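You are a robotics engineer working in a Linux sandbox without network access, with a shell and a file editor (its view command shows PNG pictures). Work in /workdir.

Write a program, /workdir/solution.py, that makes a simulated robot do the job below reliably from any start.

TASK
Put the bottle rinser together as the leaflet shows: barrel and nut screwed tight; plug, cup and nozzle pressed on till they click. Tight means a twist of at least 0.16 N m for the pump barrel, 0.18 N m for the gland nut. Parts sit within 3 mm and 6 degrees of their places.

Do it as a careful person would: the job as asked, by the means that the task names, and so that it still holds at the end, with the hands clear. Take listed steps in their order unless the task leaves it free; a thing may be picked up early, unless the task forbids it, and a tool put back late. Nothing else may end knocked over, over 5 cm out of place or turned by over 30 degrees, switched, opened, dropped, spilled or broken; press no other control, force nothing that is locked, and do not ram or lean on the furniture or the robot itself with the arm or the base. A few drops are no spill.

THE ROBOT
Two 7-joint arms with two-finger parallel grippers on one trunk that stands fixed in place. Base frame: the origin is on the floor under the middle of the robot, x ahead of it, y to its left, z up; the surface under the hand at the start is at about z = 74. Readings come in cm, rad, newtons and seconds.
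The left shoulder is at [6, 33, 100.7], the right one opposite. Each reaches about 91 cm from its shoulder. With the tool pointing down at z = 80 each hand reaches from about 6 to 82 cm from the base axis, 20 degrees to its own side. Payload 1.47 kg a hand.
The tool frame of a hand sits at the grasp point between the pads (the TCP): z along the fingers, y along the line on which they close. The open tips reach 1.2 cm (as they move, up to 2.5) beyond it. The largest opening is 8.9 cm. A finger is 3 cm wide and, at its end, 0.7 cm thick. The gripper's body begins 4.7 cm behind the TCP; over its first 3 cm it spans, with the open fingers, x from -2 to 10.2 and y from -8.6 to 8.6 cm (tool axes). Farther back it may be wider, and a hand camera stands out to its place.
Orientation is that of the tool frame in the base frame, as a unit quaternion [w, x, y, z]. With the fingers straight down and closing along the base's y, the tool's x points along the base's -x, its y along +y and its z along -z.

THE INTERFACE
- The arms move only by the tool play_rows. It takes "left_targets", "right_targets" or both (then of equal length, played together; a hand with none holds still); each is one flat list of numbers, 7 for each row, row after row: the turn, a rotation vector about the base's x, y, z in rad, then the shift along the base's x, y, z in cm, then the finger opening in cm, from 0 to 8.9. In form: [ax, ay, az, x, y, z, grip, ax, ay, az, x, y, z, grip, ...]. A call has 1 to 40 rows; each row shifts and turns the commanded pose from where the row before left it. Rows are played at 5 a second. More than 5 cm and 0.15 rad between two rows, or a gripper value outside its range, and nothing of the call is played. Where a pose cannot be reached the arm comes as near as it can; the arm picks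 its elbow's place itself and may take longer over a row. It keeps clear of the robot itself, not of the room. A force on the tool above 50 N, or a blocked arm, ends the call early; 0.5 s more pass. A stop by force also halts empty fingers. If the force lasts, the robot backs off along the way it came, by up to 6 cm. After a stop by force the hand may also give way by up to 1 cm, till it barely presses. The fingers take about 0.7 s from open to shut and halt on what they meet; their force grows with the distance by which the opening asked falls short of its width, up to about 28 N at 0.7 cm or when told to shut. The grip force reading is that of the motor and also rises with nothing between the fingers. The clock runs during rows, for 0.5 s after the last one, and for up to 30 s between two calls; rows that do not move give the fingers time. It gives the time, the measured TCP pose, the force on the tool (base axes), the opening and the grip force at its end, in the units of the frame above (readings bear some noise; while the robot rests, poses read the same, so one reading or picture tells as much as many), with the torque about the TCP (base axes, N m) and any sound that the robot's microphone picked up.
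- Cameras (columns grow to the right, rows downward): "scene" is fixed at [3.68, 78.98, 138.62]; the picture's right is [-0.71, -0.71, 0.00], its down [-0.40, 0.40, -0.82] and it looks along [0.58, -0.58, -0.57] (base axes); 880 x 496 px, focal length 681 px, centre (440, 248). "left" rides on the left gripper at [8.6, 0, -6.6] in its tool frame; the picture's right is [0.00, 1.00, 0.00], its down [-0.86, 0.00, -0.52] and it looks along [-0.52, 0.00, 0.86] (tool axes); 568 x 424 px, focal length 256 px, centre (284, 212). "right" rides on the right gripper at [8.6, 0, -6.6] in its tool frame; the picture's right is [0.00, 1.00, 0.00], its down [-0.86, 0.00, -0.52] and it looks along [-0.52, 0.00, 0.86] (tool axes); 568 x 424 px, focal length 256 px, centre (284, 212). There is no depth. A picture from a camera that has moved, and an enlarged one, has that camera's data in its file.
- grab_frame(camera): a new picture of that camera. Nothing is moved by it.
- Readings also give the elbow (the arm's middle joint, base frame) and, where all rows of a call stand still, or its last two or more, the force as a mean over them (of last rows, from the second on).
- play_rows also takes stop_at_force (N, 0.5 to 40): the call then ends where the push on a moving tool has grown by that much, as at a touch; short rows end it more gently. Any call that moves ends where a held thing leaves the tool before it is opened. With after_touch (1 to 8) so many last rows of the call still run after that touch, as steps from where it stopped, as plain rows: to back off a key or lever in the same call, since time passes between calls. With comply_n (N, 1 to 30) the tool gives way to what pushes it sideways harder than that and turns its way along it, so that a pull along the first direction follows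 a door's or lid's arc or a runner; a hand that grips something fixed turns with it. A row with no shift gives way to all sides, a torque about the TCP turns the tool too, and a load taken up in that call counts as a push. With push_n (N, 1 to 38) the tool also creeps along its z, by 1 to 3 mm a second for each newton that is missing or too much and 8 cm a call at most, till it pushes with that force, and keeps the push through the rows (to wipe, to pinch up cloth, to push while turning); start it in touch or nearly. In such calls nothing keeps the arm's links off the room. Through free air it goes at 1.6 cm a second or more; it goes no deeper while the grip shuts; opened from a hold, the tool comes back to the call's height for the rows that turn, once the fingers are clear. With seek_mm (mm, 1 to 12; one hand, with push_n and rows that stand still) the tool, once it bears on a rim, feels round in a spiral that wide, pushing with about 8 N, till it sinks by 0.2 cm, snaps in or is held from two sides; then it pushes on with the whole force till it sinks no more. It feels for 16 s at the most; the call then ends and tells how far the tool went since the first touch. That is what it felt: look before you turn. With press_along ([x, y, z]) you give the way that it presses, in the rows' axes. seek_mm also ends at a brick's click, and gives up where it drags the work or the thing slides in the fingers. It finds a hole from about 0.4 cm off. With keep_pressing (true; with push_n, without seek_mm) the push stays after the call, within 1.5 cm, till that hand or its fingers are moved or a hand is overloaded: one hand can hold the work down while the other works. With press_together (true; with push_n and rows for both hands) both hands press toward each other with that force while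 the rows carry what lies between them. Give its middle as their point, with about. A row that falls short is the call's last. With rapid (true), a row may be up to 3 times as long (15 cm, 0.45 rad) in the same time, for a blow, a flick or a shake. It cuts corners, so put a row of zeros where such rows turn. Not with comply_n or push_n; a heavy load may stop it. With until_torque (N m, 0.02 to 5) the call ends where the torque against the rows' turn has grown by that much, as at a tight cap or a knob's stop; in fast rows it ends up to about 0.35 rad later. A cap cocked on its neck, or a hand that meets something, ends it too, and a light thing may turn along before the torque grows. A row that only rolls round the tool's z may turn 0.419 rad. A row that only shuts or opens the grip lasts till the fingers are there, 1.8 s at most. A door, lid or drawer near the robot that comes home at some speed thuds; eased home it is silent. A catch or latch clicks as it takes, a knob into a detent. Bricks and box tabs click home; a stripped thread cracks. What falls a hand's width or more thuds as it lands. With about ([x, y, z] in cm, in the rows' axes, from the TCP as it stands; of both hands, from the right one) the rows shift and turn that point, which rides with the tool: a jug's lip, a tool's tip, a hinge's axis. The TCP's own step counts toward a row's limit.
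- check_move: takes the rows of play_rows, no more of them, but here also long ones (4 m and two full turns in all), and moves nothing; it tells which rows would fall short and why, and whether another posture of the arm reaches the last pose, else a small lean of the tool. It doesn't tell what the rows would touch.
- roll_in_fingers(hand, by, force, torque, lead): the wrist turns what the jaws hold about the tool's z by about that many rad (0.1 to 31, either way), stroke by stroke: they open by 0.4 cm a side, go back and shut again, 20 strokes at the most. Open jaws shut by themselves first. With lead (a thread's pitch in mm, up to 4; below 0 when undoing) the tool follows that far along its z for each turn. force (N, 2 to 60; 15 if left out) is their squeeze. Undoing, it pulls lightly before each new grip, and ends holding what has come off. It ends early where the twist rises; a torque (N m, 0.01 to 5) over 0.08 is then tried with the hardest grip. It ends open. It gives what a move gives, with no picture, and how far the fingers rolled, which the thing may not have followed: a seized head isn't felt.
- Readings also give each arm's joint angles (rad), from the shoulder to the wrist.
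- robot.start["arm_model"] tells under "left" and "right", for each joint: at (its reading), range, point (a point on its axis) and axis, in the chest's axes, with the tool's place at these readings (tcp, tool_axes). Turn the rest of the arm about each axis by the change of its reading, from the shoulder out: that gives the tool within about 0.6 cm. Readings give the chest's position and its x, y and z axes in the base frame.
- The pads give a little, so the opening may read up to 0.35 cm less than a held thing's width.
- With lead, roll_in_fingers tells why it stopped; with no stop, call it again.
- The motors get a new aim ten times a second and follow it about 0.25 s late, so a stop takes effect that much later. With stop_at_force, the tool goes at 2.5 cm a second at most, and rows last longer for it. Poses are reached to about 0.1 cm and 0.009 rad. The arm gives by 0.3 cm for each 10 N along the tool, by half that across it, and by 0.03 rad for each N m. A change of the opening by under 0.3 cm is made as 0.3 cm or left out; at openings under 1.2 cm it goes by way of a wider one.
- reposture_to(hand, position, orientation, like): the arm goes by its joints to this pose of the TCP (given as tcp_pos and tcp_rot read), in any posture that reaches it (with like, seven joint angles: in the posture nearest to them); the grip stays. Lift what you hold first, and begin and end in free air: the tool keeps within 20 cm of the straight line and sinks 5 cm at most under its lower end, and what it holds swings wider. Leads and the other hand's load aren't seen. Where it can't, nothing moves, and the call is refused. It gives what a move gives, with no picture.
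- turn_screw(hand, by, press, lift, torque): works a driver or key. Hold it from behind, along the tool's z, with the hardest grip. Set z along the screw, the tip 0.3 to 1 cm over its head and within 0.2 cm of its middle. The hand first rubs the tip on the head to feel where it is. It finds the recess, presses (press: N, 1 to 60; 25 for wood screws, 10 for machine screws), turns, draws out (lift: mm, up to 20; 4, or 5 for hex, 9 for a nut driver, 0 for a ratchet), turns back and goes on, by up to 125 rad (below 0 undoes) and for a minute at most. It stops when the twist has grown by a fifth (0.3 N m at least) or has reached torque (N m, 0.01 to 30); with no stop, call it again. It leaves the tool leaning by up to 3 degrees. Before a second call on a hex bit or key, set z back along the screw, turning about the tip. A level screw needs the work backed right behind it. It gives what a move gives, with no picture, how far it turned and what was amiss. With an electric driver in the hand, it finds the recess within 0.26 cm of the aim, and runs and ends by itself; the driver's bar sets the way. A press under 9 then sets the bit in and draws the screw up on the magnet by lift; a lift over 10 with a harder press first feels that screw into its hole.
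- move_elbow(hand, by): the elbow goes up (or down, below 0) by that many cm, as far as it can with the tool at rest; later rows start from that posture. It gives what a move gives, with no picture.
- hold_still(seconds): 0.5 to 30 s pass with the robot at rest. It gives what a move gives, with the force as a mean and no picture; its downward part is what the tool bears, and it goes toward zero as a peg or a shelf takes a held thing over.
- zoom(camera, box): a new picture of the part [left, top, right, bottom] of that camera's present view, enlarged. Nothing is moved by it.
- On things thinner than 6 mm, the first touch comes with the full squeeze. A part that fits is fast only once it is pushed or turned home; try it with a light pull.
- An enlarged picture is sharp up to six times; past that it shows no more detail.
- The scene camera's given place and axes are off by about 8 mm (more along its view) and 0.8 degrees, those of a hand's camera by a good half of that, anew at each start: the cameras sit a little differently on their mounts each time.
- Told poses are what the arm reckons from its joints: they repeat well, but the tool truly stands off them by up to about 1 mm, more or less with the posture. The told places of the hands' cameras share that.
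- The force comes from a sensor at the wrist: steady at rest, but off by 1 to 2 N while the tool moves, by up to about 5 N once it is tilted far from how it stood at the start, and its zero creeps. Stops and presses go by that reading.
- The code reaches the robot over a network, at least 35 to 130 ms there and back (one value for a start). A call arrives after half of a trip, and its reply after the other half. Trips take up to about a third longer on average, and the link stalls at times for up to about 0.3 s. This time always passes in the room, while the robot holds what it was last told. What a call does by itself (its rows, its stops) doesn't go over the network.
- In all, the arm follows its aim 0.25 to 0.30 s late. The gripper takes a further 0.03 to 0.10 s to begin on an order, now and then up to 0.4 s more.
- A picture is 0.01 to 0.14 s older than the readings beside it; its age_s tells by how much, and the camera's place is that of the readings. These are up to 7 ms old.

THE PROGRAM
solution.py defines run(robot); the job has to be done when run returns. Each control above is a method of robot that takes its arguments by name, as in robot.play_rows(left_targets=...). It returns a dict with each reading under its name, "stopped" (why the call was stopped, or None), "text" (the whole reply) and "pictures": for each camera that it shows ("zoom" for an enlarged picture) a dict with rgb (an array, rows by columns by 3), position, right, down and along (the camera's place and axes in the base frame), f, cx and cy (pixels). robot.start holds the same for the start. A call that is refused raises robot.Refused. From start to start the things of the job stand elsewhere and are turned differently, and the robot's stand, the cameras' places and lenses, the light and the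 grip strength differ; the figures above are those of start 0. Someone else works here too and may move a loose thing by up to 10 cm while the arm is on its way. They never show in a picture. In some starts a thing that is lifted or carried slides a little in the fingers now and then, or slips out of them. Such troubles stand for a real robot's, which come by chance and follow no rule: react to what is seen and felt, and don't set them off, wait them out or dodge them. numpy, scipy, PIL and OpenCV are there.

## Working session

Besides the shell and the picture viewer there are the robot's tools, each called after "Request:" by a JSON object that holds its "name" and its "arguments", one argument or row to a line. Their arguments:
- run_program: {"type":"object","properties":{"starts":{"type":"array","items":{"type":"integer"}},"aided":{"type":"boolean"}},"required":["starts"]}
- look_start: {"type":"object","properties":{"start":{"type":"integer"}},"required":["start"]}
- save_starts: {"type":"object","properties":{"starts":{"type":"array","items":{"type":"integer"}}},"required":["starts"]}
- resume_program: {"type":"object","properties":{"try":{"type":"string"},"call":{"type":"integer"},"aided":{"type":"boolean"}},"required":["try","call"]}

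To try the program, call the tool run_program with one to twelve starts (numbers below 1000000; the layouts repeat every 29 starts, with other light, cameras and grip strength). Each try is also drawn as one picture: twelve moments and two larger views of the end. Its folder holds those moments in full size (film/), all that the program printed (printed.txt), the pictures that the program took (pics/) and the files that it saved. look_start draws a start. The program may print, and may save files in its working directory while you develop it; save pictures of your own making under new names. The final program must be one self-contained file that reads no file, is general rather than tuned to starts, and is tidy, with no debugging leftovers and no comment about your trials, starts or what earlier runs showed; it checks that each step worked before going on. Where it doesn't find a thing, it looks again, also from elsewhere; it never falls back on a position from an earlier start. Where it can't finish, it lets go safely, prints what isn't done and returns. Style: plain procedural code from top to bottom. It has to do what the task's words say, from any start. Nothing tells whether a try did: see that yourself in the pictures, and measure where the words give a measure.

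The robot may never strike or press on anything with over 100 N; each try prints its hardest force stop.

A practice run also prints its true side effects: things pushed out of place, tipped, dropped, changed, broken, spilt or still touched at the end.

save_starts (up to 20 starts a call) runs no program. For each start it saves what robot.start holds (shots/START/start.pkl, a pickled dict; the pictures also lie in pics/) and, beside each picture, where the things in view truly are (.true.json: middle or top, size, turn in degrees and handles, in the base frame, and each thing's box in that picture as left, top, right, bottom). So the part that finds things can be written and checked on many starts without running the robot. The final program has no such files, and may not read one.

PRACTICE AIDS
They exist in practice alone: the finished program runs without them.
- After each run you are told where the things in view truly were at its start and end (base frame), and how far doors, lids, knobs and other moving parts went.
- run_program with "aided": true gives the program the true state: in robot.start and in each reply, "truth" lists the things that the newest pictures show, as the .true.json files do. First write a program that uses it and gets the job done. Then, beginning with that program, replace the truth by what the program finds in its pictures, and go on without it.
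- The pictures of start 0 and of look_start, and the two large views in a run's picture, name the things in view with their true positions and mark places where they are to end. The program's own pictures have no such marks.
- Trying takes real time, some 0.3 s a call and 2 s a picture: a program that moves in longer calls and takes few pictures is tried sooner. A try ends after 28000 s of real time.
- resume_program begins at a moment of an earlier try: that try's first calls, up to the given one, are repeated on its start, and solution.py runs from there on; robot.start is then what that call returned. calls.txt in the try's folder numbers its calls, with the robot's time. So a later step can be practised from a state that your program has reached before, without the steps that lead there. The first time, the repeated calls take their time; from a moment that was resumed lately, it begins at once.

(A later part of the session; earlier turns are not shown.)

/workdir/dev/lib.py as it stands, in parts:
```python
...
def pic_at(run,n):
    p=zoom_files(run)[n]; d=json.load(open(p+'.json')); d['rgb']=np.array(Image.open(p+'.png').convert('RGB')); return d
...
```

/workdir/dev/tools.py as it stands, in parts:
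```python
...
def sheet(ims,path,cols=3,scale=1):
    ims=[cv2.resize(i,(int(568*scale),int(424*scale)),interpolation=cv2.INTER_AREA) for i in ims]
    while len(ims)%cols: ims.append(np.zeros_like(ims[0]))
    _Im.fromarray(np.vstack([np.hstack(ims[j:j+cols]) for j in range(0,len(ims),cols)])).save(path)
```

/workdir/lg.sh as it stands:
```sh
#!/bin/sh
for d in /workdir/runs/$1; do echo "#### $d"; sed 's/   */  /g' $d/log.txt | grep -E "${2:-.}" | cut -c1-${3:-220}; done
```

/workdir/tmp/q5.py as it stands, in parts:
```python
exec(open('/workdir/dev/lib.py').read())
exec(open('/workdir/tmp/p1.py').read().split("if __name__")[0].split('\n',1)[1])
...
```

```bash
cd /workdir && ./lg.sh '038_start3' '== .*seal|!!|seal|fell' 200 | grep -v posture | tail -50
```

```text
#### /workdir/runs/038_start3
[89s #58]  parts 16s bowl[65 12] grid[68 36] strainer[49 38] bush[64 -3] plunger[73 -14] seal[56 48] barrel[81 3] plug[56 -5] nut[58 -27] spring[51 -30] nozzle[53 -11] cup[81 -22] ball[65 -17] missing
[334s #221] == lay_in_seal seal cpu 30
[345s #227]  look seal [55.85 48.11 74.65] t24.4 err[-0.05 0.02 -0.02] tt24 scores [0.79]
[345s #227]  take seal left pitch 0.75 lean 19 roll 0 clear 0.60 [-1.55 1.46 2.56]
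[361s #238]  held seal gap 0.6 25.6 moved [0.06 -0.00 -0.11] 0.0deg agree [0.68 0.37 0.17 0.13]
[364s #240] !! the left hand was stopped: stopped in row 8 (left hand): the held thing left the tool; the commanded pose is now the measured one
[366s #241]  fell seal [46.46 29.10 83.50] t17.7 loose
[383s #255]  look seal [49.34 34.24 74.91] t31.6 err[-0.09 -0.06 0.02] tt31 scores [0.84]
[383s #255]  take seal right pitch 0.60 lean 24 roll 21 clear 0.35 [-1.43 1.46 2.64]
[398s #260] !! the seal is no longer where it was
[416s #271]  look seal [49.34 34.27 74.89] t31.9 err[-0.09 -0.03 0.01] tt31 scores [0.78]
[416s #271]  take seal right pitch 0.75 lean 37 roll 26 clear 0.60 [-1.55 -1.46 2.56]
[430s #276] !! the seal is no longer where it was
[449s #287]  look seal [49.35 34.28 74.92] t31.6 err[-0.08 -0.01 0.03] tt31 scores [0.82]
[449s #287]  take seal right pitch 0.75 lean 37 roll 26 clear 0.60 [-1.55 -1.46 2.56]
[463s #292] !! the seal is no longer where it was
[483s #303]  look seal [49.36 34.29 74.90] t31.6 err[-0.07 -0.01 0.01] tt31 scores [0.80]
[483s #303]  take seal right pitch 0.60 lean 24 roll 21 clear 0.35 [-1.43 1.46 2.64]
[497s #308] !! the seal is no longer where it was
[516s #319]  look seal [49.35 34.30 74.89] t31.6 err[-0.08 -0.00 0.00] tt31 scores [0.80]
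[516s #319]  take seal right pitch 0.60 lean 24 roll 21 clear 0.35 [-1.43 1.46 2.64]
[530s #324] !! the seal is no longer where it was
[548s #335]  look seal [49.34 34.31 74.88] t31.5 err[-0.09 0.02 -0.01] tt31 scores [0.80]
[548s #335]  take seal right pitch 0.60 lean 24 roll 21 clear 0.35 [-1.43 1.46 2.64]
[562s #340] !! the seal is no longer where it was
[581s #351]  look seal [49.34 34.29 74.91] t31.6 err[-0.09 -0.01 0.02] tt31 scores [0.81]
[581s #351]  take seal right pitch 0.60 lean 32 roll 26 clear 0.60 [-1.43 -1.46 2.64]
[597s #356] !! the seal is no longer where it was
[616s #367]  look seal [49.36 34.29 74.92] t31.6 err[-0.07 -0.01 0.04] tt31 scores [0.83]
[616s #367]  take seal right pitch 0.60 lean 24 roll 21 clear 0.60 [-1.43 -1.46 2.64]
[629s #372] !! the seal is no longer where it was
[648s #383]  look seal [49.34 34.31 74.91] t31.8 err[-0.09 0.01 0.02] tt31 scores [0.79]
[648s #383]  take seal right pitch 0.75 lean 44 roll 29 clear 0.60 [-1.55 -1.46 2.56]
[662s #388] !! the seal is no longer where it was
[673s #393] !! Not fitted: seal, barrel, ball, spring, plunger, bush, nut, grid, cup, nozzle
```

```bash
cd /workdir && ./lg.sh '038_start14' '.' 190 | grep -v posture | grep -v reposture_to | head -150
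```

```text
#### /workdir/runs/038_start14
[0s #0] == get_ready cpu 0
[58s #46]  calib right [-0.31 0.28 -0.03 0.48 0.31 -0.31] agree [0.49 0.51 0.49 0.49]
[58s #46]  bowl [65.84 18.34 74.00] t0.0 err[0.04 0.04 -0.00] tt0
[90s #60]  calib left [0.01 0.38 0.23 0.22 -0.79 -0.28] agree [0.59 0.66 0.70 0.62]
[90s #60]  bowl [65.83 18.28 74.00] t0.0 err[0.03 -0.02 -0.00] tt0
[90s #60]  parts 16s bowl[66 18] grid[76 52] barrel[63 3] nut[54 -15] spring[70 2] nozzle[63 -23] bush[60 -13] cup[75 2] plug[65 -7] plunger[79 -9] seal[65 35] strainer[55 54] ball[61 -18] m
[90s #60] == set_up_bowl bowl cpu 22
[118s #66]  look bowl [65.82 18.30 74.00] t0.0 err[0.02 -0.00 0.00] tt0 scores [0.82]
[118s #66]  take bowl left pitch -0.00 lean 0 roll 0 clear 0.60 [0.00 0.00 4.10]
[131s #75]  held bowl gap 2.2 27.7 moved [0.00 0.00 0.00] 0.0deg agree []
[140s #79]  held bowl gap 2.2 27.6 moved [0.00 0.00 0.00] 0.0deg agree []
[143s #81]  play_rows left {'stop_at_force': 2.5} [36.98 1.00 78.10] stopped in row 5 (left hand): touch; the commanded pose now lies on the row's line, as far along as the tool got
[148s #85]  put down bowl [37.01 0.96 74.00] t0.2 low 74.00
[177s #104]  calib left [-0.07 0.21 -0.23 -0.07 -0.07 -0.06] agree [0.73 0.70 0.77 0.71 0.69 0.74]
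[177s #104]  bowl [37.04 0.96 74.00] t0.0 err[-0.06 -0.04 0.00] tt0
[208s #123]  calib right [-0.08 -0.05 0.15 -0.01 0.03 -0.02] agree [0.63 0.66 0.65 0.62 0.61 0.58]
[208s #123]  bowl [37.05 1.00 73.99] t0.0 err[-0.05 0.00 -0.01] tt0
[218s #129]  drain [1.76 5.09 0.00] 5.39 [0.61 0.66]
[218s #129] == lay_in strainer cpu 26
[232s #136]  look strainer [55.50 53.59 74.88] t18.7 err[-0.01 -0.08 0.02] tt19 scores [0.82]
[232s #136]  take strainer left pitch -0.00 lean 19 roll 0 clear 0.60 [0.00 0.00 3.00]
[246s #146]  held strainer gap 5.25 27.7 moved [-0.02 -0.00 -0.02] -0.0deg agree [0.71 0.23 0.19 0.20 0.13 0.16 0.24 0.26]
[255s #151]  held strainer gap 5.25 27.5 moved [0.00 -0.01 0.00] -0.0deg agree [0.74 0.29 0.20 0.15 0.15 0.17 0.28 0.32]
[255s #152]  hover strainer bowl moved [-0.03 -0.02] 0.57
[266s #159]  play_rows left {'stop_at_force': 3} [37.02 0.92 77.88] stopped in row 5 (left hand): touch; the commanded pose now lies on the row's line, as far along as the tool got
[267s #160]  enter strainer [0. 0.] True [0.01 -0.02 0.88] t0.0 F [0.3 0.4 -0.2]
[280s #172]  inspect strainer [-0.02 0.00 0.82] t0.2 [0.77 0.79] true [-0.1 0.0 0.8]
[280s #172] == press_on plug cpu 28
[295s #179]  look plug [64.70 -6.63 75.00] t0.0 err[0.00 0.07 -0.02] tt0 scores [0.31 0.12 0.03]
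[295s #179]  take plug right pitch -0.00 lean 0 roll 0 clear 0.60 [0.00 0.00 3.50]
[307s #189]  held plug gap 1.78 27.7 moved [-0.01 0.01 -0.01] 0.0deg agree [0.40 0.08 0.07 0.07 0.07 0.45 0.28 0.47]
[314s #194]  held plug gap 1.78 27.5 moved [-0.00 0.01 -0.00] 0.0deg agree [0.41 0.09 0.16 0.12 0.10 0.34 0.48]
[314s #195]  hover plug bowl moved [0.00 0.03] 0.64
[314s #196]  guide plug [0.00 -0.01] [0.68 0.25 0.67 0.68 0.68 0.26]
[326s #205]  play_rows right {'stop_at_force': 3} [38.75 6.06 79.00] stopped in row 4 (right hand): touch; the commanded pose now lies on the row's line, as far along as the tool got
[327s #206]  enter plug [0. 0.] True [-0.02 0.04 1.58] t0.2 F [-0.6 -0.0 0.5]
[332s #209]  play_rows right {'push_n': 17} [38.75 6.03 78.22] heard: snap
[337s #214]  press True -0.74
[350s #226]  inspect plug [-0.01 -0.00 0.95] t1.1 [0.54 0.53] true [1.7 5.1 0.8]
[350s #226] == lay_in_seal seal cpu 30
[364s #233]  look seal [64.86 34.94 75.00] t0.0 err[-0.04 -0.06 0.05] tt0 scores [0.78]
[364s #233]  take seal left pitch 0.75 lean 43 roll -0 clear 0.60 [-1.55 1.46 2.56]
[377s #243]  held seal gap 0.59 27.0 moved [-0.04 -0.00 -0.03] 0.0deg agree [0.40 0.13 0.24 0.19]
[379s #244]  play_rows left {} [63.25 35.10 86.56] stopped in row 3 (left hand): the held thing left the tool
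[379s #244] !! the left hand was stopped: stopped in row 3 (left hand): the held thing left the tool; the commanded pose is now the measured one
[381s #245]  fell seal [64.82 34.95 83.70] t0.1 loose
[391s #253]  look seal [64.78 34.87 75.00] t0.0 err[-0.02 -0.03 0.05] tt0 scores [0.85]
[391s #253]  take seal left pitch 0.75 lean 43 roll 0 clear 0.60 [-1.55 -1.46 2.56]
[405s #263]  held seal gap 0.63 27.5 moved [0.00 0.00 0.00] 0.0deg agree [0.22 0.28 0.27 0.17 0.16]
[405s #263] !! the seal is not held as it should be
[420s #269]  held seal gap 0.59 27.6 moved [0.10 -0.01 -0.27] 0.0deg agree [0.51 0.37 0.67 0.27 0.26]
[423s #271]  play_rows left {'stop_at_force': 2.5} [38.64 20.63 76.97] stopped in row 5 (left hand): touch; the commanded pose now lies on the row's line, as far along as the tool got
[427s #274]  put down seal [40.09 20.11 74.01] t0.2 low 74.00
[437s #282]  look seal [40.09 20.14 74.00] t0.0 err[-0.01 0.04 0.05] tt0 scores [0.87]
[437s #282]  take seal left pitch 0.60 lean 34 roll 0 clear 0.60 [-1.43 1.46 2.64]
[450s #292]  held seal gap 0.56 26.6 moved [0.00 0.00 0.00] 0.0deg agree [0.18 0.16 0.16 0.15 0.14 0.13]
[450s #292] !! the seal is not held as it should be
[464s #298]  held seal gap 0.53 26.4 moved [0.00 0.00 0.00] 0.0deg agree [0.18 0.16 0.18 0.17 0.13 0.13]
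[467s #300]  play_rows left {'stop_at_force': 2.5} [38.59 20.44 77.06] stopped in row 6 (left hand): touch; the commanded pose now lies on the row's line, as far along as the tool got
[470s #303]  put down seal [40.03 20.00 74.01] t0.3 low 74.00
[480s #311]  look seal [39.89 19.81 74.00] t0.0 err[-0.01 0.01 0.05] tt0 scores [0.87]
[480s #311]  take seal left pitch 0.75 lean 43 roll 0 clear 0.60 [-1.55 1.46 2.56]
[495s #321]  held seal gap 0.56 26.9 moved [-0.03 0.01 -0.06] 0.0deg agree [0.79 0.36 0.39 0.24]
[499s #323]  play_rows left {} [38.94 3.83 86.79] stopped in row 8 (left hand): the held thing left the tool
[499s #323] !! the left hand was stopped: stopped in row 8 (left hand): the held thing left the tool; the commanded pose is now the measured one
[501s #324]  fell seal [37.89 3.89 83.71] t9.6 loose
[510s #332]  look seal None scores []
[548s #369]  parts 13s grid[76 52] cup[75 2] nut[54 -15] barrel[64 3] nozzle[63 -23] bush[60 -13] spring[70 2] seal[42 13] plunger[80 -10]!2.2 ball[61 -18] missing []
[574s #376]  look seal [42.23 12.83 74.00] t0.0 err[-0.07 0.03 0.05] tt180 scores [0.91]
[574s #376]  take seal left pitch 0.60 lean 34 roll 0 clear 0.60 [-1.43 -1.46 2.64]
[591s #387]  held seal gap 0.59 27.0 moved [0.03 -0.01 -0.16] 0.0deg agree [0.80 0.81 0.81 0.36 0.32]
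[596s #392]  held seal gap 0.59 26.8 moved [0.02 0.00 -0.04] 0.0deg agree [0.70 0.55 0.49 0.35]
[596s #393]  hover seal bowl moved [-0.01 -0.03] 0.74
[604s #399]  enter seal [0. 0.] True [-0.02 0.02 3.21] t0.2 F [0.4 1.4 2.6]
[617s #410]  inspect seal [-0.06 0.06 1.39] t0.8 [0.63 0.64] true [-0.1 0.1 1.3]
[617s #410] == screw_on barrel cpu 50
[627s #416]  look barrel [63.48 3.32 75.00] t0.0 err[-0.02 0.02 0.05] tt0 scores [0.70 0.66 0.23]
[627s #416]  take barrel left pitch -0.00 lean 0 roll 0 clear 0.60 [0.00 0.00 5.64]
[642s #426]  held barrel gap 3.29 26.7 moved [0.01 -0.02 1.25] -0.0deg agree [0.27 0.21 0.27 0.21 0.27 0.46 0.42 0.25 0.23 0.16 0.24]
[649s #431]  held barrel gap 3.29 27.0 moved [0.00 -0.02 0.00] 0.0deg agree [0.51 0.30 0.42 0.29 0.27 0.28 0.31 0.33 0.23 0.40]
[649s #432]  hover barrel bowl moved [-0.03 -0.01] 0.62
[659s #439]  play_rows left {'stop_at_force': 3} [36.86 0.82 84.06] stopped in row 4 (left hand): touch; the commanded pose now lies on the row's line, as far along as the tool got
[660s #441]  held barrel gap 3.29 26.9 moved [-0.00 0.01 -0.00] -0.0deg agree [0.56 0.37 0.36 0.34 0.36 0.35 0.37 0.38 0.30 0.36]
[660s #441]  enter barrel [0. 0.] False [0.03 -0.04 3.11] t0.3 F [1.0 0.8 0.1]
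[664s #445]  held barrel gap 3.29 26.2 moved [-0.00 0.00 -0.00] -0.0deg agree [0.58 0.38 0.36 0.34 0.36 0.34 0.37 0.38 0.30 0.38]
[664s #447] !! the bowl is not in sight
[673s #451]  play_rows left {'stop_at_force': 10} [39.98 20.02 84.00] stopped in row 3 (left hand): touch; the commanded pose now lies on the row's line, as far along as the tool got
[673s #451]  fell barrel [40.01 19.98 77.05] t0.6 loose
[694s #466]  look barrel None scores [0.37 0.12 0.12]
[729s #501] !! the bowl is not where it was
[745s #511]  look barrel [40.00 20.01 74.00] t0.0 err[-0.00 0.01 -2.85] tt0 scores [0.36 0.14 0.14]
[745s #511]  take barrel left pitch -0.00 lean 0 roll 0 clear 0.60 [0.00 0.00 5.64]
[758s #516]  play_rows left {'stop_at_force': 6} [40.11 20.01 79.64] stopped in row 7 (left hand): touch; the commanded pose now lies on the row's line, as far along as the tool got
[763s #521]  held barrel gap 3.39 28.1 moved [0.00 0.00 0.00] 0.0deg agree [0.16 0.25 0.20 0.19 0.21 0.19 0.17 0.16 0.17 0.17 0.22]
[763s #521] !! the barrel is not held as it should be
[770s #525]  held barrel gap 3.39 28.1 moved [0.00 0.00 0.00] 0.0deg agree [0.15 0.20 0.17 0.13 0.16 0.17 0.16 0.15 0.15 0.15 0.15 0.18]
[774s #527]  play_rows left {'stop_at_force': 2.5} [39.91 19.96 79.71] stopped in row 6 (left hand): touch; the commanded pose now lies on the row's line, as far along as the tool got
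[779s #531]  put down barrel [39.96 19.95 74.01] t0.2 low 74.00
[788s #539]  look barrel [39.66 19.84 74.00] t0.0 err[-0.34 -0.16 -2.85] tt0 scores [0.32 0.31 0.31]
[788s #539]  take barrel left pitch -0.00 lean 0 roll 0 clear 0.60 [0.00 0.00 5.64]
[799s #544]  play_rows left {'stop_at_force': 6} [39.61 19.90 79.65] stopped in row 7 (left hand): touch; the commanded pose now lies on the row's line, as far along as the tool got
[804s #549]  held barrel gap 3.39 27.2 moved [0.00 0.00 0.00] 0.0deg agree [0.16 0.13 0.19 0.11 0.15 0.16 0.15 0.14 0.14 0.18 0.17]
[804s #549] !! the barrel is not held as it should be
[808s #553]  held barrel gap 3.39 28.0 moved [0.00 0.00 0.00] 0.0deg agree [0.16 0.15 0.20 0.16 0.13 0.14 0.17 0.15 0.13 0.14 0.17 0.15 0.17]
[812s #555]  play_rows left {'stop_at_force': 2.5} [40.01 20.02 80.04] stopped in row 4 (left hand): touch; the commanded pose now lies on the row's line, as far along as the tool got
[817s #559]  put down barrel [40.05 20.02 74.00] t0.0 low 74.00
[835s #573]  look barrel [40.16 20.08 77.35] t46.8 err[-0.01 0.04 0.01] tt47 scores [0.54 0.19 0.18]
[835s #573]  take barrel left pitch -0.00 lean 47 roll 0 clear 0.60 [0.00 0.00 5.64]
[851s #583]  held barrel gap 3.29 27.7 moved [0.00 0.02 0.00] 0.0deg agree [0.60 0.27 0.24 0.22 0.23 0.17 0.13 0.15 0.36 0.39]
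[859s #588]  held barrel gap 3.29 27.7 moved [-0.02 -0.00 -0.02] 0.0deg agree [0.50 0.28 0.26 0.26 0.27 0.29 0.25 0.25 0.26 0.29]
[859s #590] !! the bowl is not where it was
[870s #594]  play_rows left {'stop_at_force': 10} [39.98 19.96 82.54] stopped in row 3 (left hand): touch; the commanded pose now lies on the row's line, as far along as the tool got
[870s #594]  fell barrel [39.92 19.99 76.89] t0.3 loose
[880s #603]  look barrel [39.97 19.95 74.00] t0.0 err[-0.03 -0.05 -2.85] tt0 scores [0.36 0.30 0.19]
[880s #603]  take barrel left pitch -0.00 lean 0 roll 0 clear 0.60 [0.00 0.00 5.64]
[895s #613]  held barrel gap 3.39 28.1 moved [0.00 0.00 0.00] 0.0deg agree [0.16 0.22 0.16 0.14 0.15 0.16 0.16 0.13 0.13 0.12 0.14 0.15]
[895s #613] !! the barrel is not held as it should be
[906s #617]  held barrel gap 3.39 27.8 moved [0.00 0.00 0.00] 0.0deg agree [0.17 0.26 0.18 0.18 0.19 0.18 0.16 0.15 0.16 0.17 0.19]
[910s #619]  play_rows left {'stop_at_force': 2.5} [39.93 19.99 79.69] stopped in row 6 (left hand): touch; the commanded pose now lies on the row's line, as far along as the tool got
[915s #623]  put down barrel [39.98 19.98 74.00] t0.2 low 74.00
[935s #637]  look barrel None scores [0.41 0.11 0.07]
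[970s #672] !! the bowl is not where it was
[995s #688]  look barrel [39.97 19.92 76.86] t0.1 err[-0.03 -0.07 0.01] tt0 scores [0.49 0.13 0.12]
[995s #688]  take barrel left pitch -0.00 lean 0 roll 0 clear 0.60 [0.00 0.00 5.64]
[1012s #698]  held barrel gap 3.39 27.8 moved [0.01 0.00 0.01] -0.0deg agree [0.62 0.33 0.29 0.32 0.34 0.36 0.30 0.31 0.40 0.32]
[1018s #703]  held barrel gap 3.39 28.3 moved [-0.00 0.00 -0.00] -0.0deg agree [0.59 0.30 0.28 0.31 0.33 0.36 0.31 0.31 0.36 0.30]
[1018s #705] !! the bowl is not where it was
[1027s #709]  play_rows left {'stop_at_force': 10} [39.96 19.95 82.53] stopped in row 3 (left hand): touch; the commanded pose now lies on the row's line, as far along as the tool got
[1027s #709]  fell barrel [39.96 19.98 76.87] t0.3 loose
[1046s #724]  look barrel [39.96 19.99 76.82] t0.1 err[-0.04 0.00 -0.03] tt0 scores [0.50 0.15 0.13]
[1046s #724]  take barrel left pitch -0.00 lean 0 roll 0 clear 0.60 [0.00 0.00 5.64]
[1063s #734]  held barrel gap 3.33 27.7 moved [-0.04 0.03 -0.03] 0.0deg agree [0.56 0.30 0.52 0.31 0.30 0.34 0.39 0.32 0.34 0.34 0.28]
[1068s #739]  held barrel gap 3.33 27.9 moved [-0.01 0.00 -0.01] -0.0deg agree [0.56 0.31 0.32 0.32 0.33 0.39 0.33 0.35 0.37 0.30]
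[1068s #741] !! the bowl is not in sight
[1082s #745]  play_rows left {'stop_at_force': 10} [39.94 20.00 82.49] stopped in row 3 (left hand): touch; the commanded pose now lies on the row's line, as far along as the tool got
[1082s #745]  fell barrel [39.92 19.94 76.88] t0.6 loose
[1092s #754]  look barrel [39.95 19.95 74.00] t0.0 err[-0.05 -0.05 -2.85] tt0 scores [0.36 0.13 0.13]
[1092s #754]  take barrel left pitch -0.00 lean 0 roll 0 clear 0.60 [0.00 0.00 5.64]
[1108s #764]  held barrel gap 3.39 28.1 moved [0.00 0.00 0.00] 0.0deg agree [0.15 0.18 0.15 0.16 0.19 0.17 0.15 0.16 0.15 0.18 0.15]
[1108s #764] !! the barrel is not held as it should be
[1113s #768]  held barrel gap 3.39 27.9 moved [0.00 0.00 0.00] 0.0deg agree [0.15 0.22 0.15 0.15 0.17 0.18 0.15 0.15 0.15 0.16 0.17]
[1117s #770]  play_rows left {'stop_at_force': 2.5} [40.00 20.02 79.71] stopped in row 6 (left hand): touch; the commanded pose now lies on the row's line, as far along as the tool got
[1122s #774]  put down barrel [40.00 20.00 74.01] t0.3 low 74.00
[1124s #776] == park left cpu 99
[1129s #777] !! Not fitted: barrel, ball, spring, plunger, bush, nut, grid, cup, nozzle
[1129s #777] END cpu 99
```

```bash
cd /workdir && grep -h 'enter barrel' runs/03[4-8]_*/log.txt | sed 's/   */ /g' | cut -c1-110; for s in 9 13 15 16 17 18 19 6; do echo "## $s"; grep -v -e posture -e play_rows runs/038_start$s/log.txt | grep -B2 -A2 '!! the' | sed 's/   */ /g' | cut -c1-150; done
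```

```text
[529s #340] enter barrel (0, 0) True [-0.01 0.05 2.85] t0.1 F [0.3 0.3 0.3]
[519s #371] enter barrel (0, 0) True [-0.02 -0.03 2.81] t0.1 F [0.3 -0.1 0.1]
[486s #342] enter barrel (0, 0) True [-0.00 -0.02 2.84] t0.0 F [-0.8 0.1 1.1]
[603s #414] enter barrel (0, 0) True [0.01 0.00 2.81] t0.2 F [0.3 -0.2 -0.1]
[650s #449] enter barrel (0, 0) False [0.24 0.46 3.39] t7.5 F [0.1 -0.6 0.6]
[666s #465] enter barrel (-0.12, 0) False [-0.04 -0.10 3.26] t0.4 F [0.2 0.0 0.6]
[686s #485] enter barrel (0.12, 0) False [0.02 0.11 3.28] t0.4 F [0.1 0.1 0.6]
[706s #505] enter barrel (0, 0.12) False [0.12 -0.01 3.26] t0.3 F [0.3 -0.1 0.5]
[722s #521] enter barrel (0, -0.12) False [-0.12 0.04 3.25] t0.2 F [0.1 -0.1 0.5]
[736s #535] enter barrel (-0.22, 0) False [-0.10 -0.20 3.22] t0.2 F [0.2 -0.1 0.6]
[747s #547] enter barrel (0.22, 0) False [0.16 0.22 3.19] t0.2 F [0.0 0.1 0.2]
[804s #591] enter barrel (0, 0) True [0.02 -0.00 2.87] t0.1 F [0.4 -0.1 0.1]
[471s #333] enter barrel (0, 0) True [-0.03 0.01 2.81] t0.0 F [-0.1 0.3 0.7]
[568s #391] enter barrel (0, 0) True [-0.05 -0.02 2.81] t0.1 F [-0.2 0.1 0.4]
[470s #326] enter barrel (0, 0) True [-0.00 0.02 2.81] t0.1 F [-0.1 0.3 0.3]
[453s #306] enter barrel [0. 0.] True [0.01 -0.03 2.81] t0.0 F [0.8 0.3 -0.7]
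[660s #441] enter barrel [0. 0.] False [0.03 -0.04 3.11] t0.3 F [1.0 0.8 0.1]
[566s #382] enter barrel [0. 0.] True [-0.06 -0.04 2.82] t0.2 F [-0.1 0.5 0.5]
[508s #332] enter barrel [0. 0.] True [-0.07 0.01 2.85] t0.1 F [0.3 0.2 0.3]
[480s #338] enter barrel [0. 0.] True [0.02 -0.04 2.87] t0.3 F [0.4 -0.2 -0.2]
[447s #306] enter barrel [0. 0.] True [0.01 -0.04 2.90] t0.2 F [-0.1 -0.3 0.5]
[527s #345] enter barrel [0. 0.] True [-0.02 0.03 2.81] t0.2 F [0.8 -0.4 0.6]
[482s #336] enter barrel [0. 0.] True [-0.05 0.02 2.88] t0.0 F [-0.0 0.2 -0.2]
[617s #420] enter barrel [0. 0.] True [0.01 -0.01 2.84] t0.1 F [-0.6 0.1 -0.1]
## 9
[350s #234] take seal right pitch 0.75 lean 43 roll 26 clear 0.35 [-1.55 -1.46 2.56]
[372s #246] held seal gap 0.62 25.6 moved [0.00 0.00 0.00] 0.0deg agree [0.17 0.14 0.21 0.18 0.14 0.10]
[372s #246] !! the seal is not held as it should be
[385s #252] held seal gap 0.62 25.0 moved [0.00 0.00 0.00] 0.0deg agree [0.18 0.17 0.19 0.19 0.18 0.17]
[392s #257] put down seal [39.99 -20.08 74.00] t0.0 low 74.00
## 13
[817s #543] look bush [65.44 -13.49 75.00] t0.0 err[-0.06 0.01 -0.01] tt0 scores [0.69]
[817s #543] take bush right pitch -0.00 lean 0 roll -0 clear 0.60 [0.00 0.00 3.80]
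[820s #546] !! the bush is no longer where it was
[843s #561] look bush [60.25 -13.01 75.09] t0.5 err[-0.04 -0.00 0.08] tt0 scores [0.66]
[843s #561] take bush right pitch -0.00 lean 0 roll -0 clear 0.60 [0.00 0.00 3.80]
## 15
[349s #233] take seal left pitch 0.75 lean 43 roll -0 clear 0.60 [-1.55 -1.46 2.56]
[370s #246] held seal gap 0.57 27.2 moved [0.00 0.00 0.00] 0.0deg agree [0.18 0.16 0.20 0.18 0.22]
[370s #246] !! the seal is not held as it should be
[387s #252] held seal gap 0.53 26.8 moved [0.00 0.00 0.00] 0.0deg agree [0.19 0.16 0.18 0.19 0.19 0.18]
[393s #257] put down seal [39.97 20.06 74.00] t0.1 low 74.00
[403s #265] look seal [39.93 19.83 74.00] t0.0 err[-0.07 0.03 0.05] tt0 scores [0.87]
[403s #265] take seal left pitch 0.60 lean 34 roll 0 clear 0.60 [-1.43 -1.46 2.64]
[410s #269] !! the seal is no longer where it was
[428s #284] look seal [45.62 22.10 74.00] t0.0 err[0.02 -0.00 0.05] tt0 scores [0.91]
[428s #284] take seal left pitch 0.75 lean 43 roll 0 clear 0.60 [-1.55 1.46 2.56]
## 16
[1184s #793] look grid [68.87 50.56 75.00] t0.0 err[-0.03 0.06 -0.01] tt0 scores [0.95 0.89 0.06]
[1184s #793] take grid left pitch -0.65 lean 37 roll 0 clear 0.60 [1.96 0.00 3.24]
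[1190s #796] !! the grid is no longer where it was
[1210s #811] look grid [67.26 42.12 75.00] t0.0 err[-0.04 0.02 -0.01] tt0 scores [0.97 0.07 0.06]
[1210s #811] take grid left pitch -0.65 lean 37 roll -0 clear 0.60 [1.96 0.00 3.24]
## 17
[1313s #919] press True -0.01
[1321s #928] inspect cup [0.38 0.04 12.30] t5.4 [0.37 0.32] true [0.1 0.0 12.5]
[1321s #928] !! the cup clicked but isn't seen in its seat
[1332s #939] inspect cup [0.07 0.02 12.39] t0.4 [0.69 0.75] true [0.1 0.0 12.5]
[1332s #939] == press_on nozzle cpu 57
## 18
[1230s #838] press True -0.89
[1242s #850] inspect nozzle None [0.32 0.25] true [0.0 0.0 16.1]
[1242s #850] !! the nozzle clicked but isn't seen in its seat
[1253s #861] inspect nozzle None [0.27 0.24] true [0.0 0.0 16.1]
[1253s #861] !! the nozzle clicked but isn't seen in its seat
[1264s #872] inspect nozzle [0.06 0.01 16.06] t2.2 [0.63 0.57] true [0.0 0.0 16.1]
[1264s #872] == park right cpu 52
## 19
[113s #64] look bowl [56.70 16.56 74.00] t0.0 err[-0.00 0.06 0.00] tt0 scores [0.82]
[113s #64] take bowl left pitch -0.00 lean 0 roll -0 clear 0.60 [0.00 0.00 4.10]
[116s #67] !! the bowl is no longer where it was
[136s #82] look bowl [63.43 13.91 74.00] t0.0 err[0.03 0.01 0.00] tt0 scores [0.85]
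[136s #82] take bowl left pitch -0.00 lean 0 roll -0 clear 0.60 [0.00 0.00 4.10]
## 6
[1341s #970] look nozzle [59.86 -23.04 75.00] t0.0 err[0.06 0.06 0.00] tt0 scores [0.81 0.06]
[1341s #970] take nozzle right pitch -0.00 lean 0 roll 0 clear 0.60 [0.00 0.00 3.00]
[1344s #973] !! the nozzle is no longer where it was
[1362s #988] look nozzle None scores [0.09]
[1401s #1027] parts 2s nozzle[68 -29] missing []
```

```bash
cd /workdir && cat dev/sh.py dev/lib.py; ls runs/038_start3/pics | sed -n '1,5p'; sed -n '255,262p' runs/038_start3/calls.txt | cut -c1-200
```

```text
import sys,glob
from PIL import Image
# usage: sh.py run first last [pattern] ; several runs separated by commas
ims=[]
for r in sys.argv[1].split(','):
    for d in sorted(glob.glob(f'/workdir/runs/{r}')):
        for f in sorted(glob.glob(d+'/dbg/*.jpg')):
            n=int(f.split('/')[-1][:4])
            if int(sys.argv[2])<=n<=int(sys.argv[3]) and (len(sys.argv)<5 or any(p in f.split('/')[-1] for p in sys.argv[4].split(','))): ims.append(Image.open(f))
ims=ims[:25]; c=min(5,len(ims)); r=(len(ims)+c-1)//c; S=Image.new('RGB',(378*c,282*r))
for k,i in enumerate(ims): S.paste(i,(378*(k%c),282*(k//c)))
S.save('/workdir/tmp/a.png')
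import sys,glob,json,pickle
for f in sorted(x[9:] for x in glob.glob('/workdir/src/*.py'))+['dev/tools.py']: exec(compile(open('/workdir/'+f).read(),f,'exec'))
NAMES={'rinser bowl':'bowl','strainer ring':'strainer','seal ring':'seal','valve ball':'ball','spring':'spring','plunger':'plunger','guide bush':'bush','drip grid':'grid','drain plug':'plug','pump barrel':'barrel','gland nut':'nut','bottle cup':'cup','spray nozzle':'nozzle'}
STARTS=(0,1,2,3,5,6,7,8,9,10,11,12,13,15)
def dataset(s,calibrated=True):
    d=pickle.load(open(f'/workdir/data/sv/{s}.pkl','rb'))
    D=SimpleNamespace(s=s,wide=[SimpleNamespace(**v) for v in d['views']],close={n:[SimpleNamespace(**v) for v in vs] for n,vs in d['close'].items()},truth={NAMES.get(k,k):t for k,t in d['truth'].items()},mount=d['mount'],start=d['start'],pictures=d['pictures'])
    if calibrated:
        D.mount=pickle.load(open(f'/workdir/data/sv/m{s}.pkl','rb'))
        for v in D.wide+sum(D.close.values(),[]): v.camera=v.tool@D.mount[v.hand]
    D.upright={n:frame([*t['centre'][:2],t['foot_top_z'][0]]) for n,t in D.truth.items() if n in SECTIONS and t['tilt']==0}
    return D
import gzip
rig.mishaps=0
def restore(run,step):
    vars(rig).update(pickle.load(gzip.open(f'/workdir/runs/{run}/ck_{step}.pkl')))
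def views_in(path): return [SimpleNamespace(**v) for v in pickle.load(open(path,'rb'))]
import re,os,functools
from PIL import Image
@functools.cache
def zoom_files(run):
    calls=[int(l.split()[0]) for l in open(f'/workdir/runs/{run}/calls.txt') if l.split()[-1]=='zoom']
    return dict(zip(calls,sorted((f[:-4] for f in glob.glob(f'/workdir/runs/{run}/pics/*_zoom.png')),key=lambda f:int(f.split('/')[-1][:-5]))))
def pic_at(run,n):
    p=zoom_files(run)[n]; d=json.load(open(p+'.json')); d['rgb']=np.array(Image.open(p+'.png').convert('RGB')); return d
@functools.cache
def mounts_of(run):
    off={}; mount=None
    for f in glob.glob(f'/workdir/runs/{run}/ck_*.pkl'):
        d=pickle.load(gzip.open(f)); step=f.split('ck_')[1][:-4]; h=d['working']
        n=int(re.findall(r'#(\d+)\] == \w+ '+step,open(f'/workdir/runs/{run}/log.txt').read())[-1])
        if step!='bowl': mount=d['mount']
        if n in zoom_files(run) and h:
            c=camera_pose(pic_at(run,n)); off[h]=inverse(frame(d['reading'][h+'_tcp_pos'],c[:3,:3]@CAMERA_AXES.T))@c
    return off,mount
def view_at(run,n,hand,opening=8.9):
    off,mount=mounts_of(run); p=pic_at(run,n); tool=camera_pose(p)@inverse(off[hand])
    return SimpleNamespace(hand=hand,rgb=p['rgb'],f=p['f'],blurred={},tool=tool,centre=np.array([p['cx'],p['cy']])-0.5,camera=tool@mount[hand],opening=opening)
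def zooms_before(run,n,k=2):
    return [m for m in range(n-12,n+1) if m in zoom_files(run)][-k:]
def P(T): return f'{T[:3,3].round(2)} t{np.degrees(tilt_of(T)):.1f}'
000_left.json
000_left.png
000_right.json
000_right.png
000_scene.json
255 382.7 s zoom
256 389.1 s play_rows
257 394.9 s play_rows
258 396.3 s play_rows
259 397.5 s hold_still
260 397.6 s zoom
261 399.3 s hold_still
262 400.6 s play_rows
```

```bash
cd /workdir && cat > tmp/v1.py <<'E'
exec(open('/workdir/dev/lib.py').read())
ims=[]
for run,calls in (('038_start3',(238,260,276,372)),('038_start9',(246,252)),('038_start14',(243,263,269,292,298,321)),('038_start15',(246,252))):
    for n in calls:
        im=pic_at(run,n)['rgb'].copy(); cv2.putText(im,f'{run[4:]} {n}',(4,24),0,0.8,(255,255,0),2); ims.append(im)
sheet(ims,'/workdir/tmp/a.png',5,0.66)
E
python3 tmp/v1.py
```

```text
(no output)
```

View /workdir/tmp/a.png

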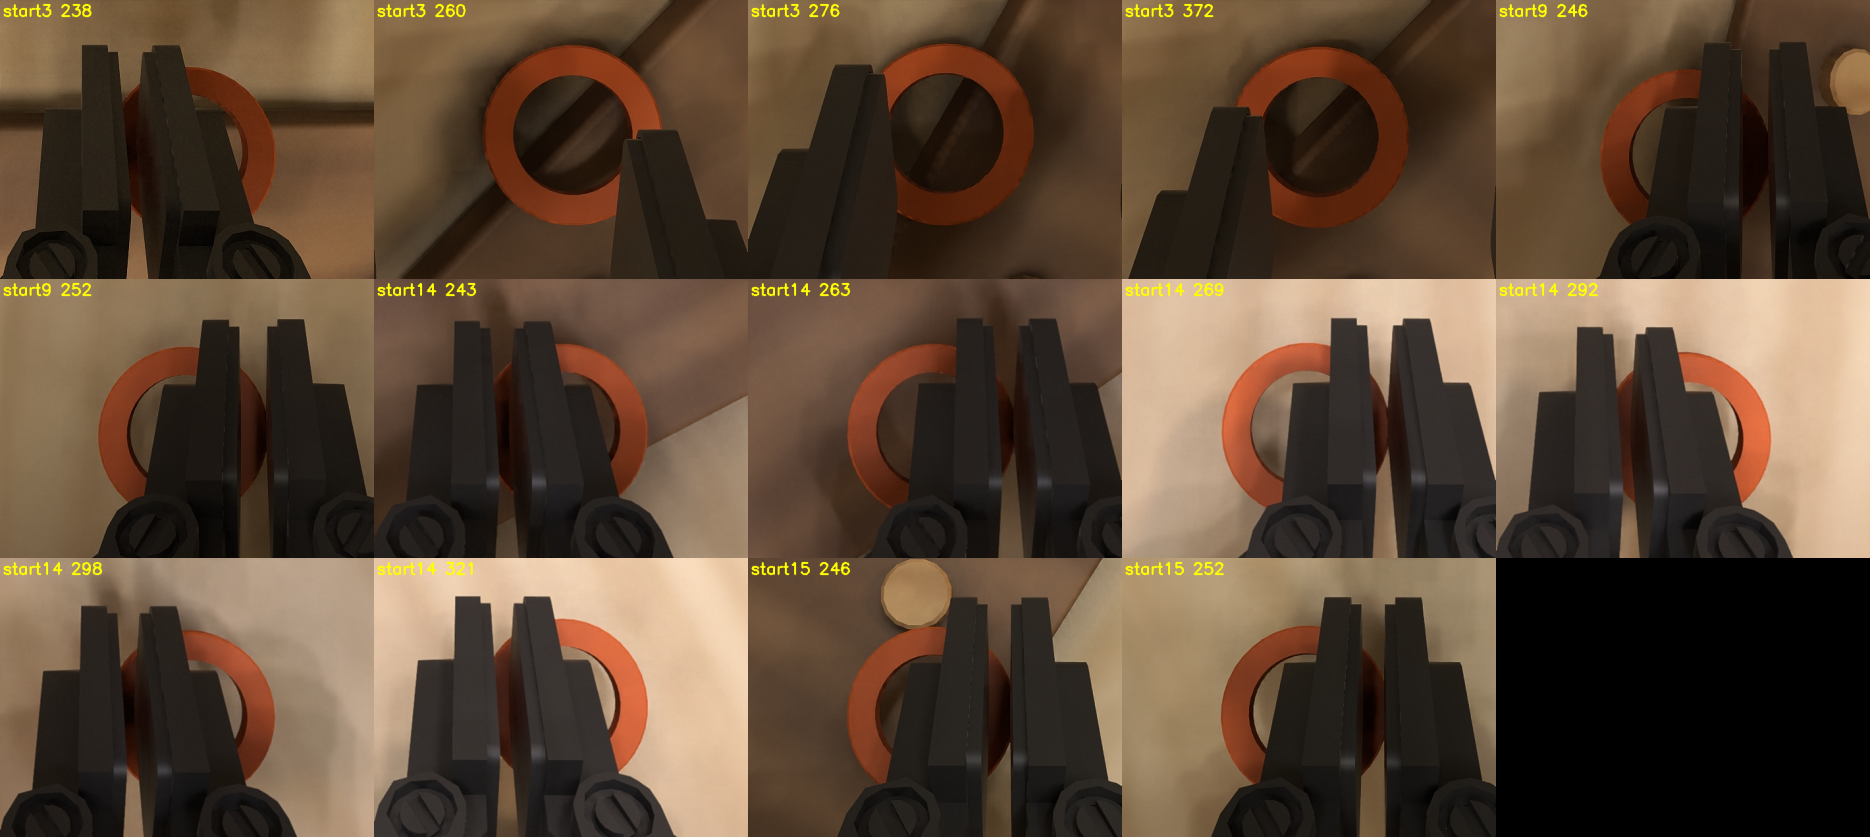

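```bash
cd /workdir && python3 dev/sh.py '038_start9,038_start14,038_start15' 240 330 held_seal
```

```text
(no output)
```

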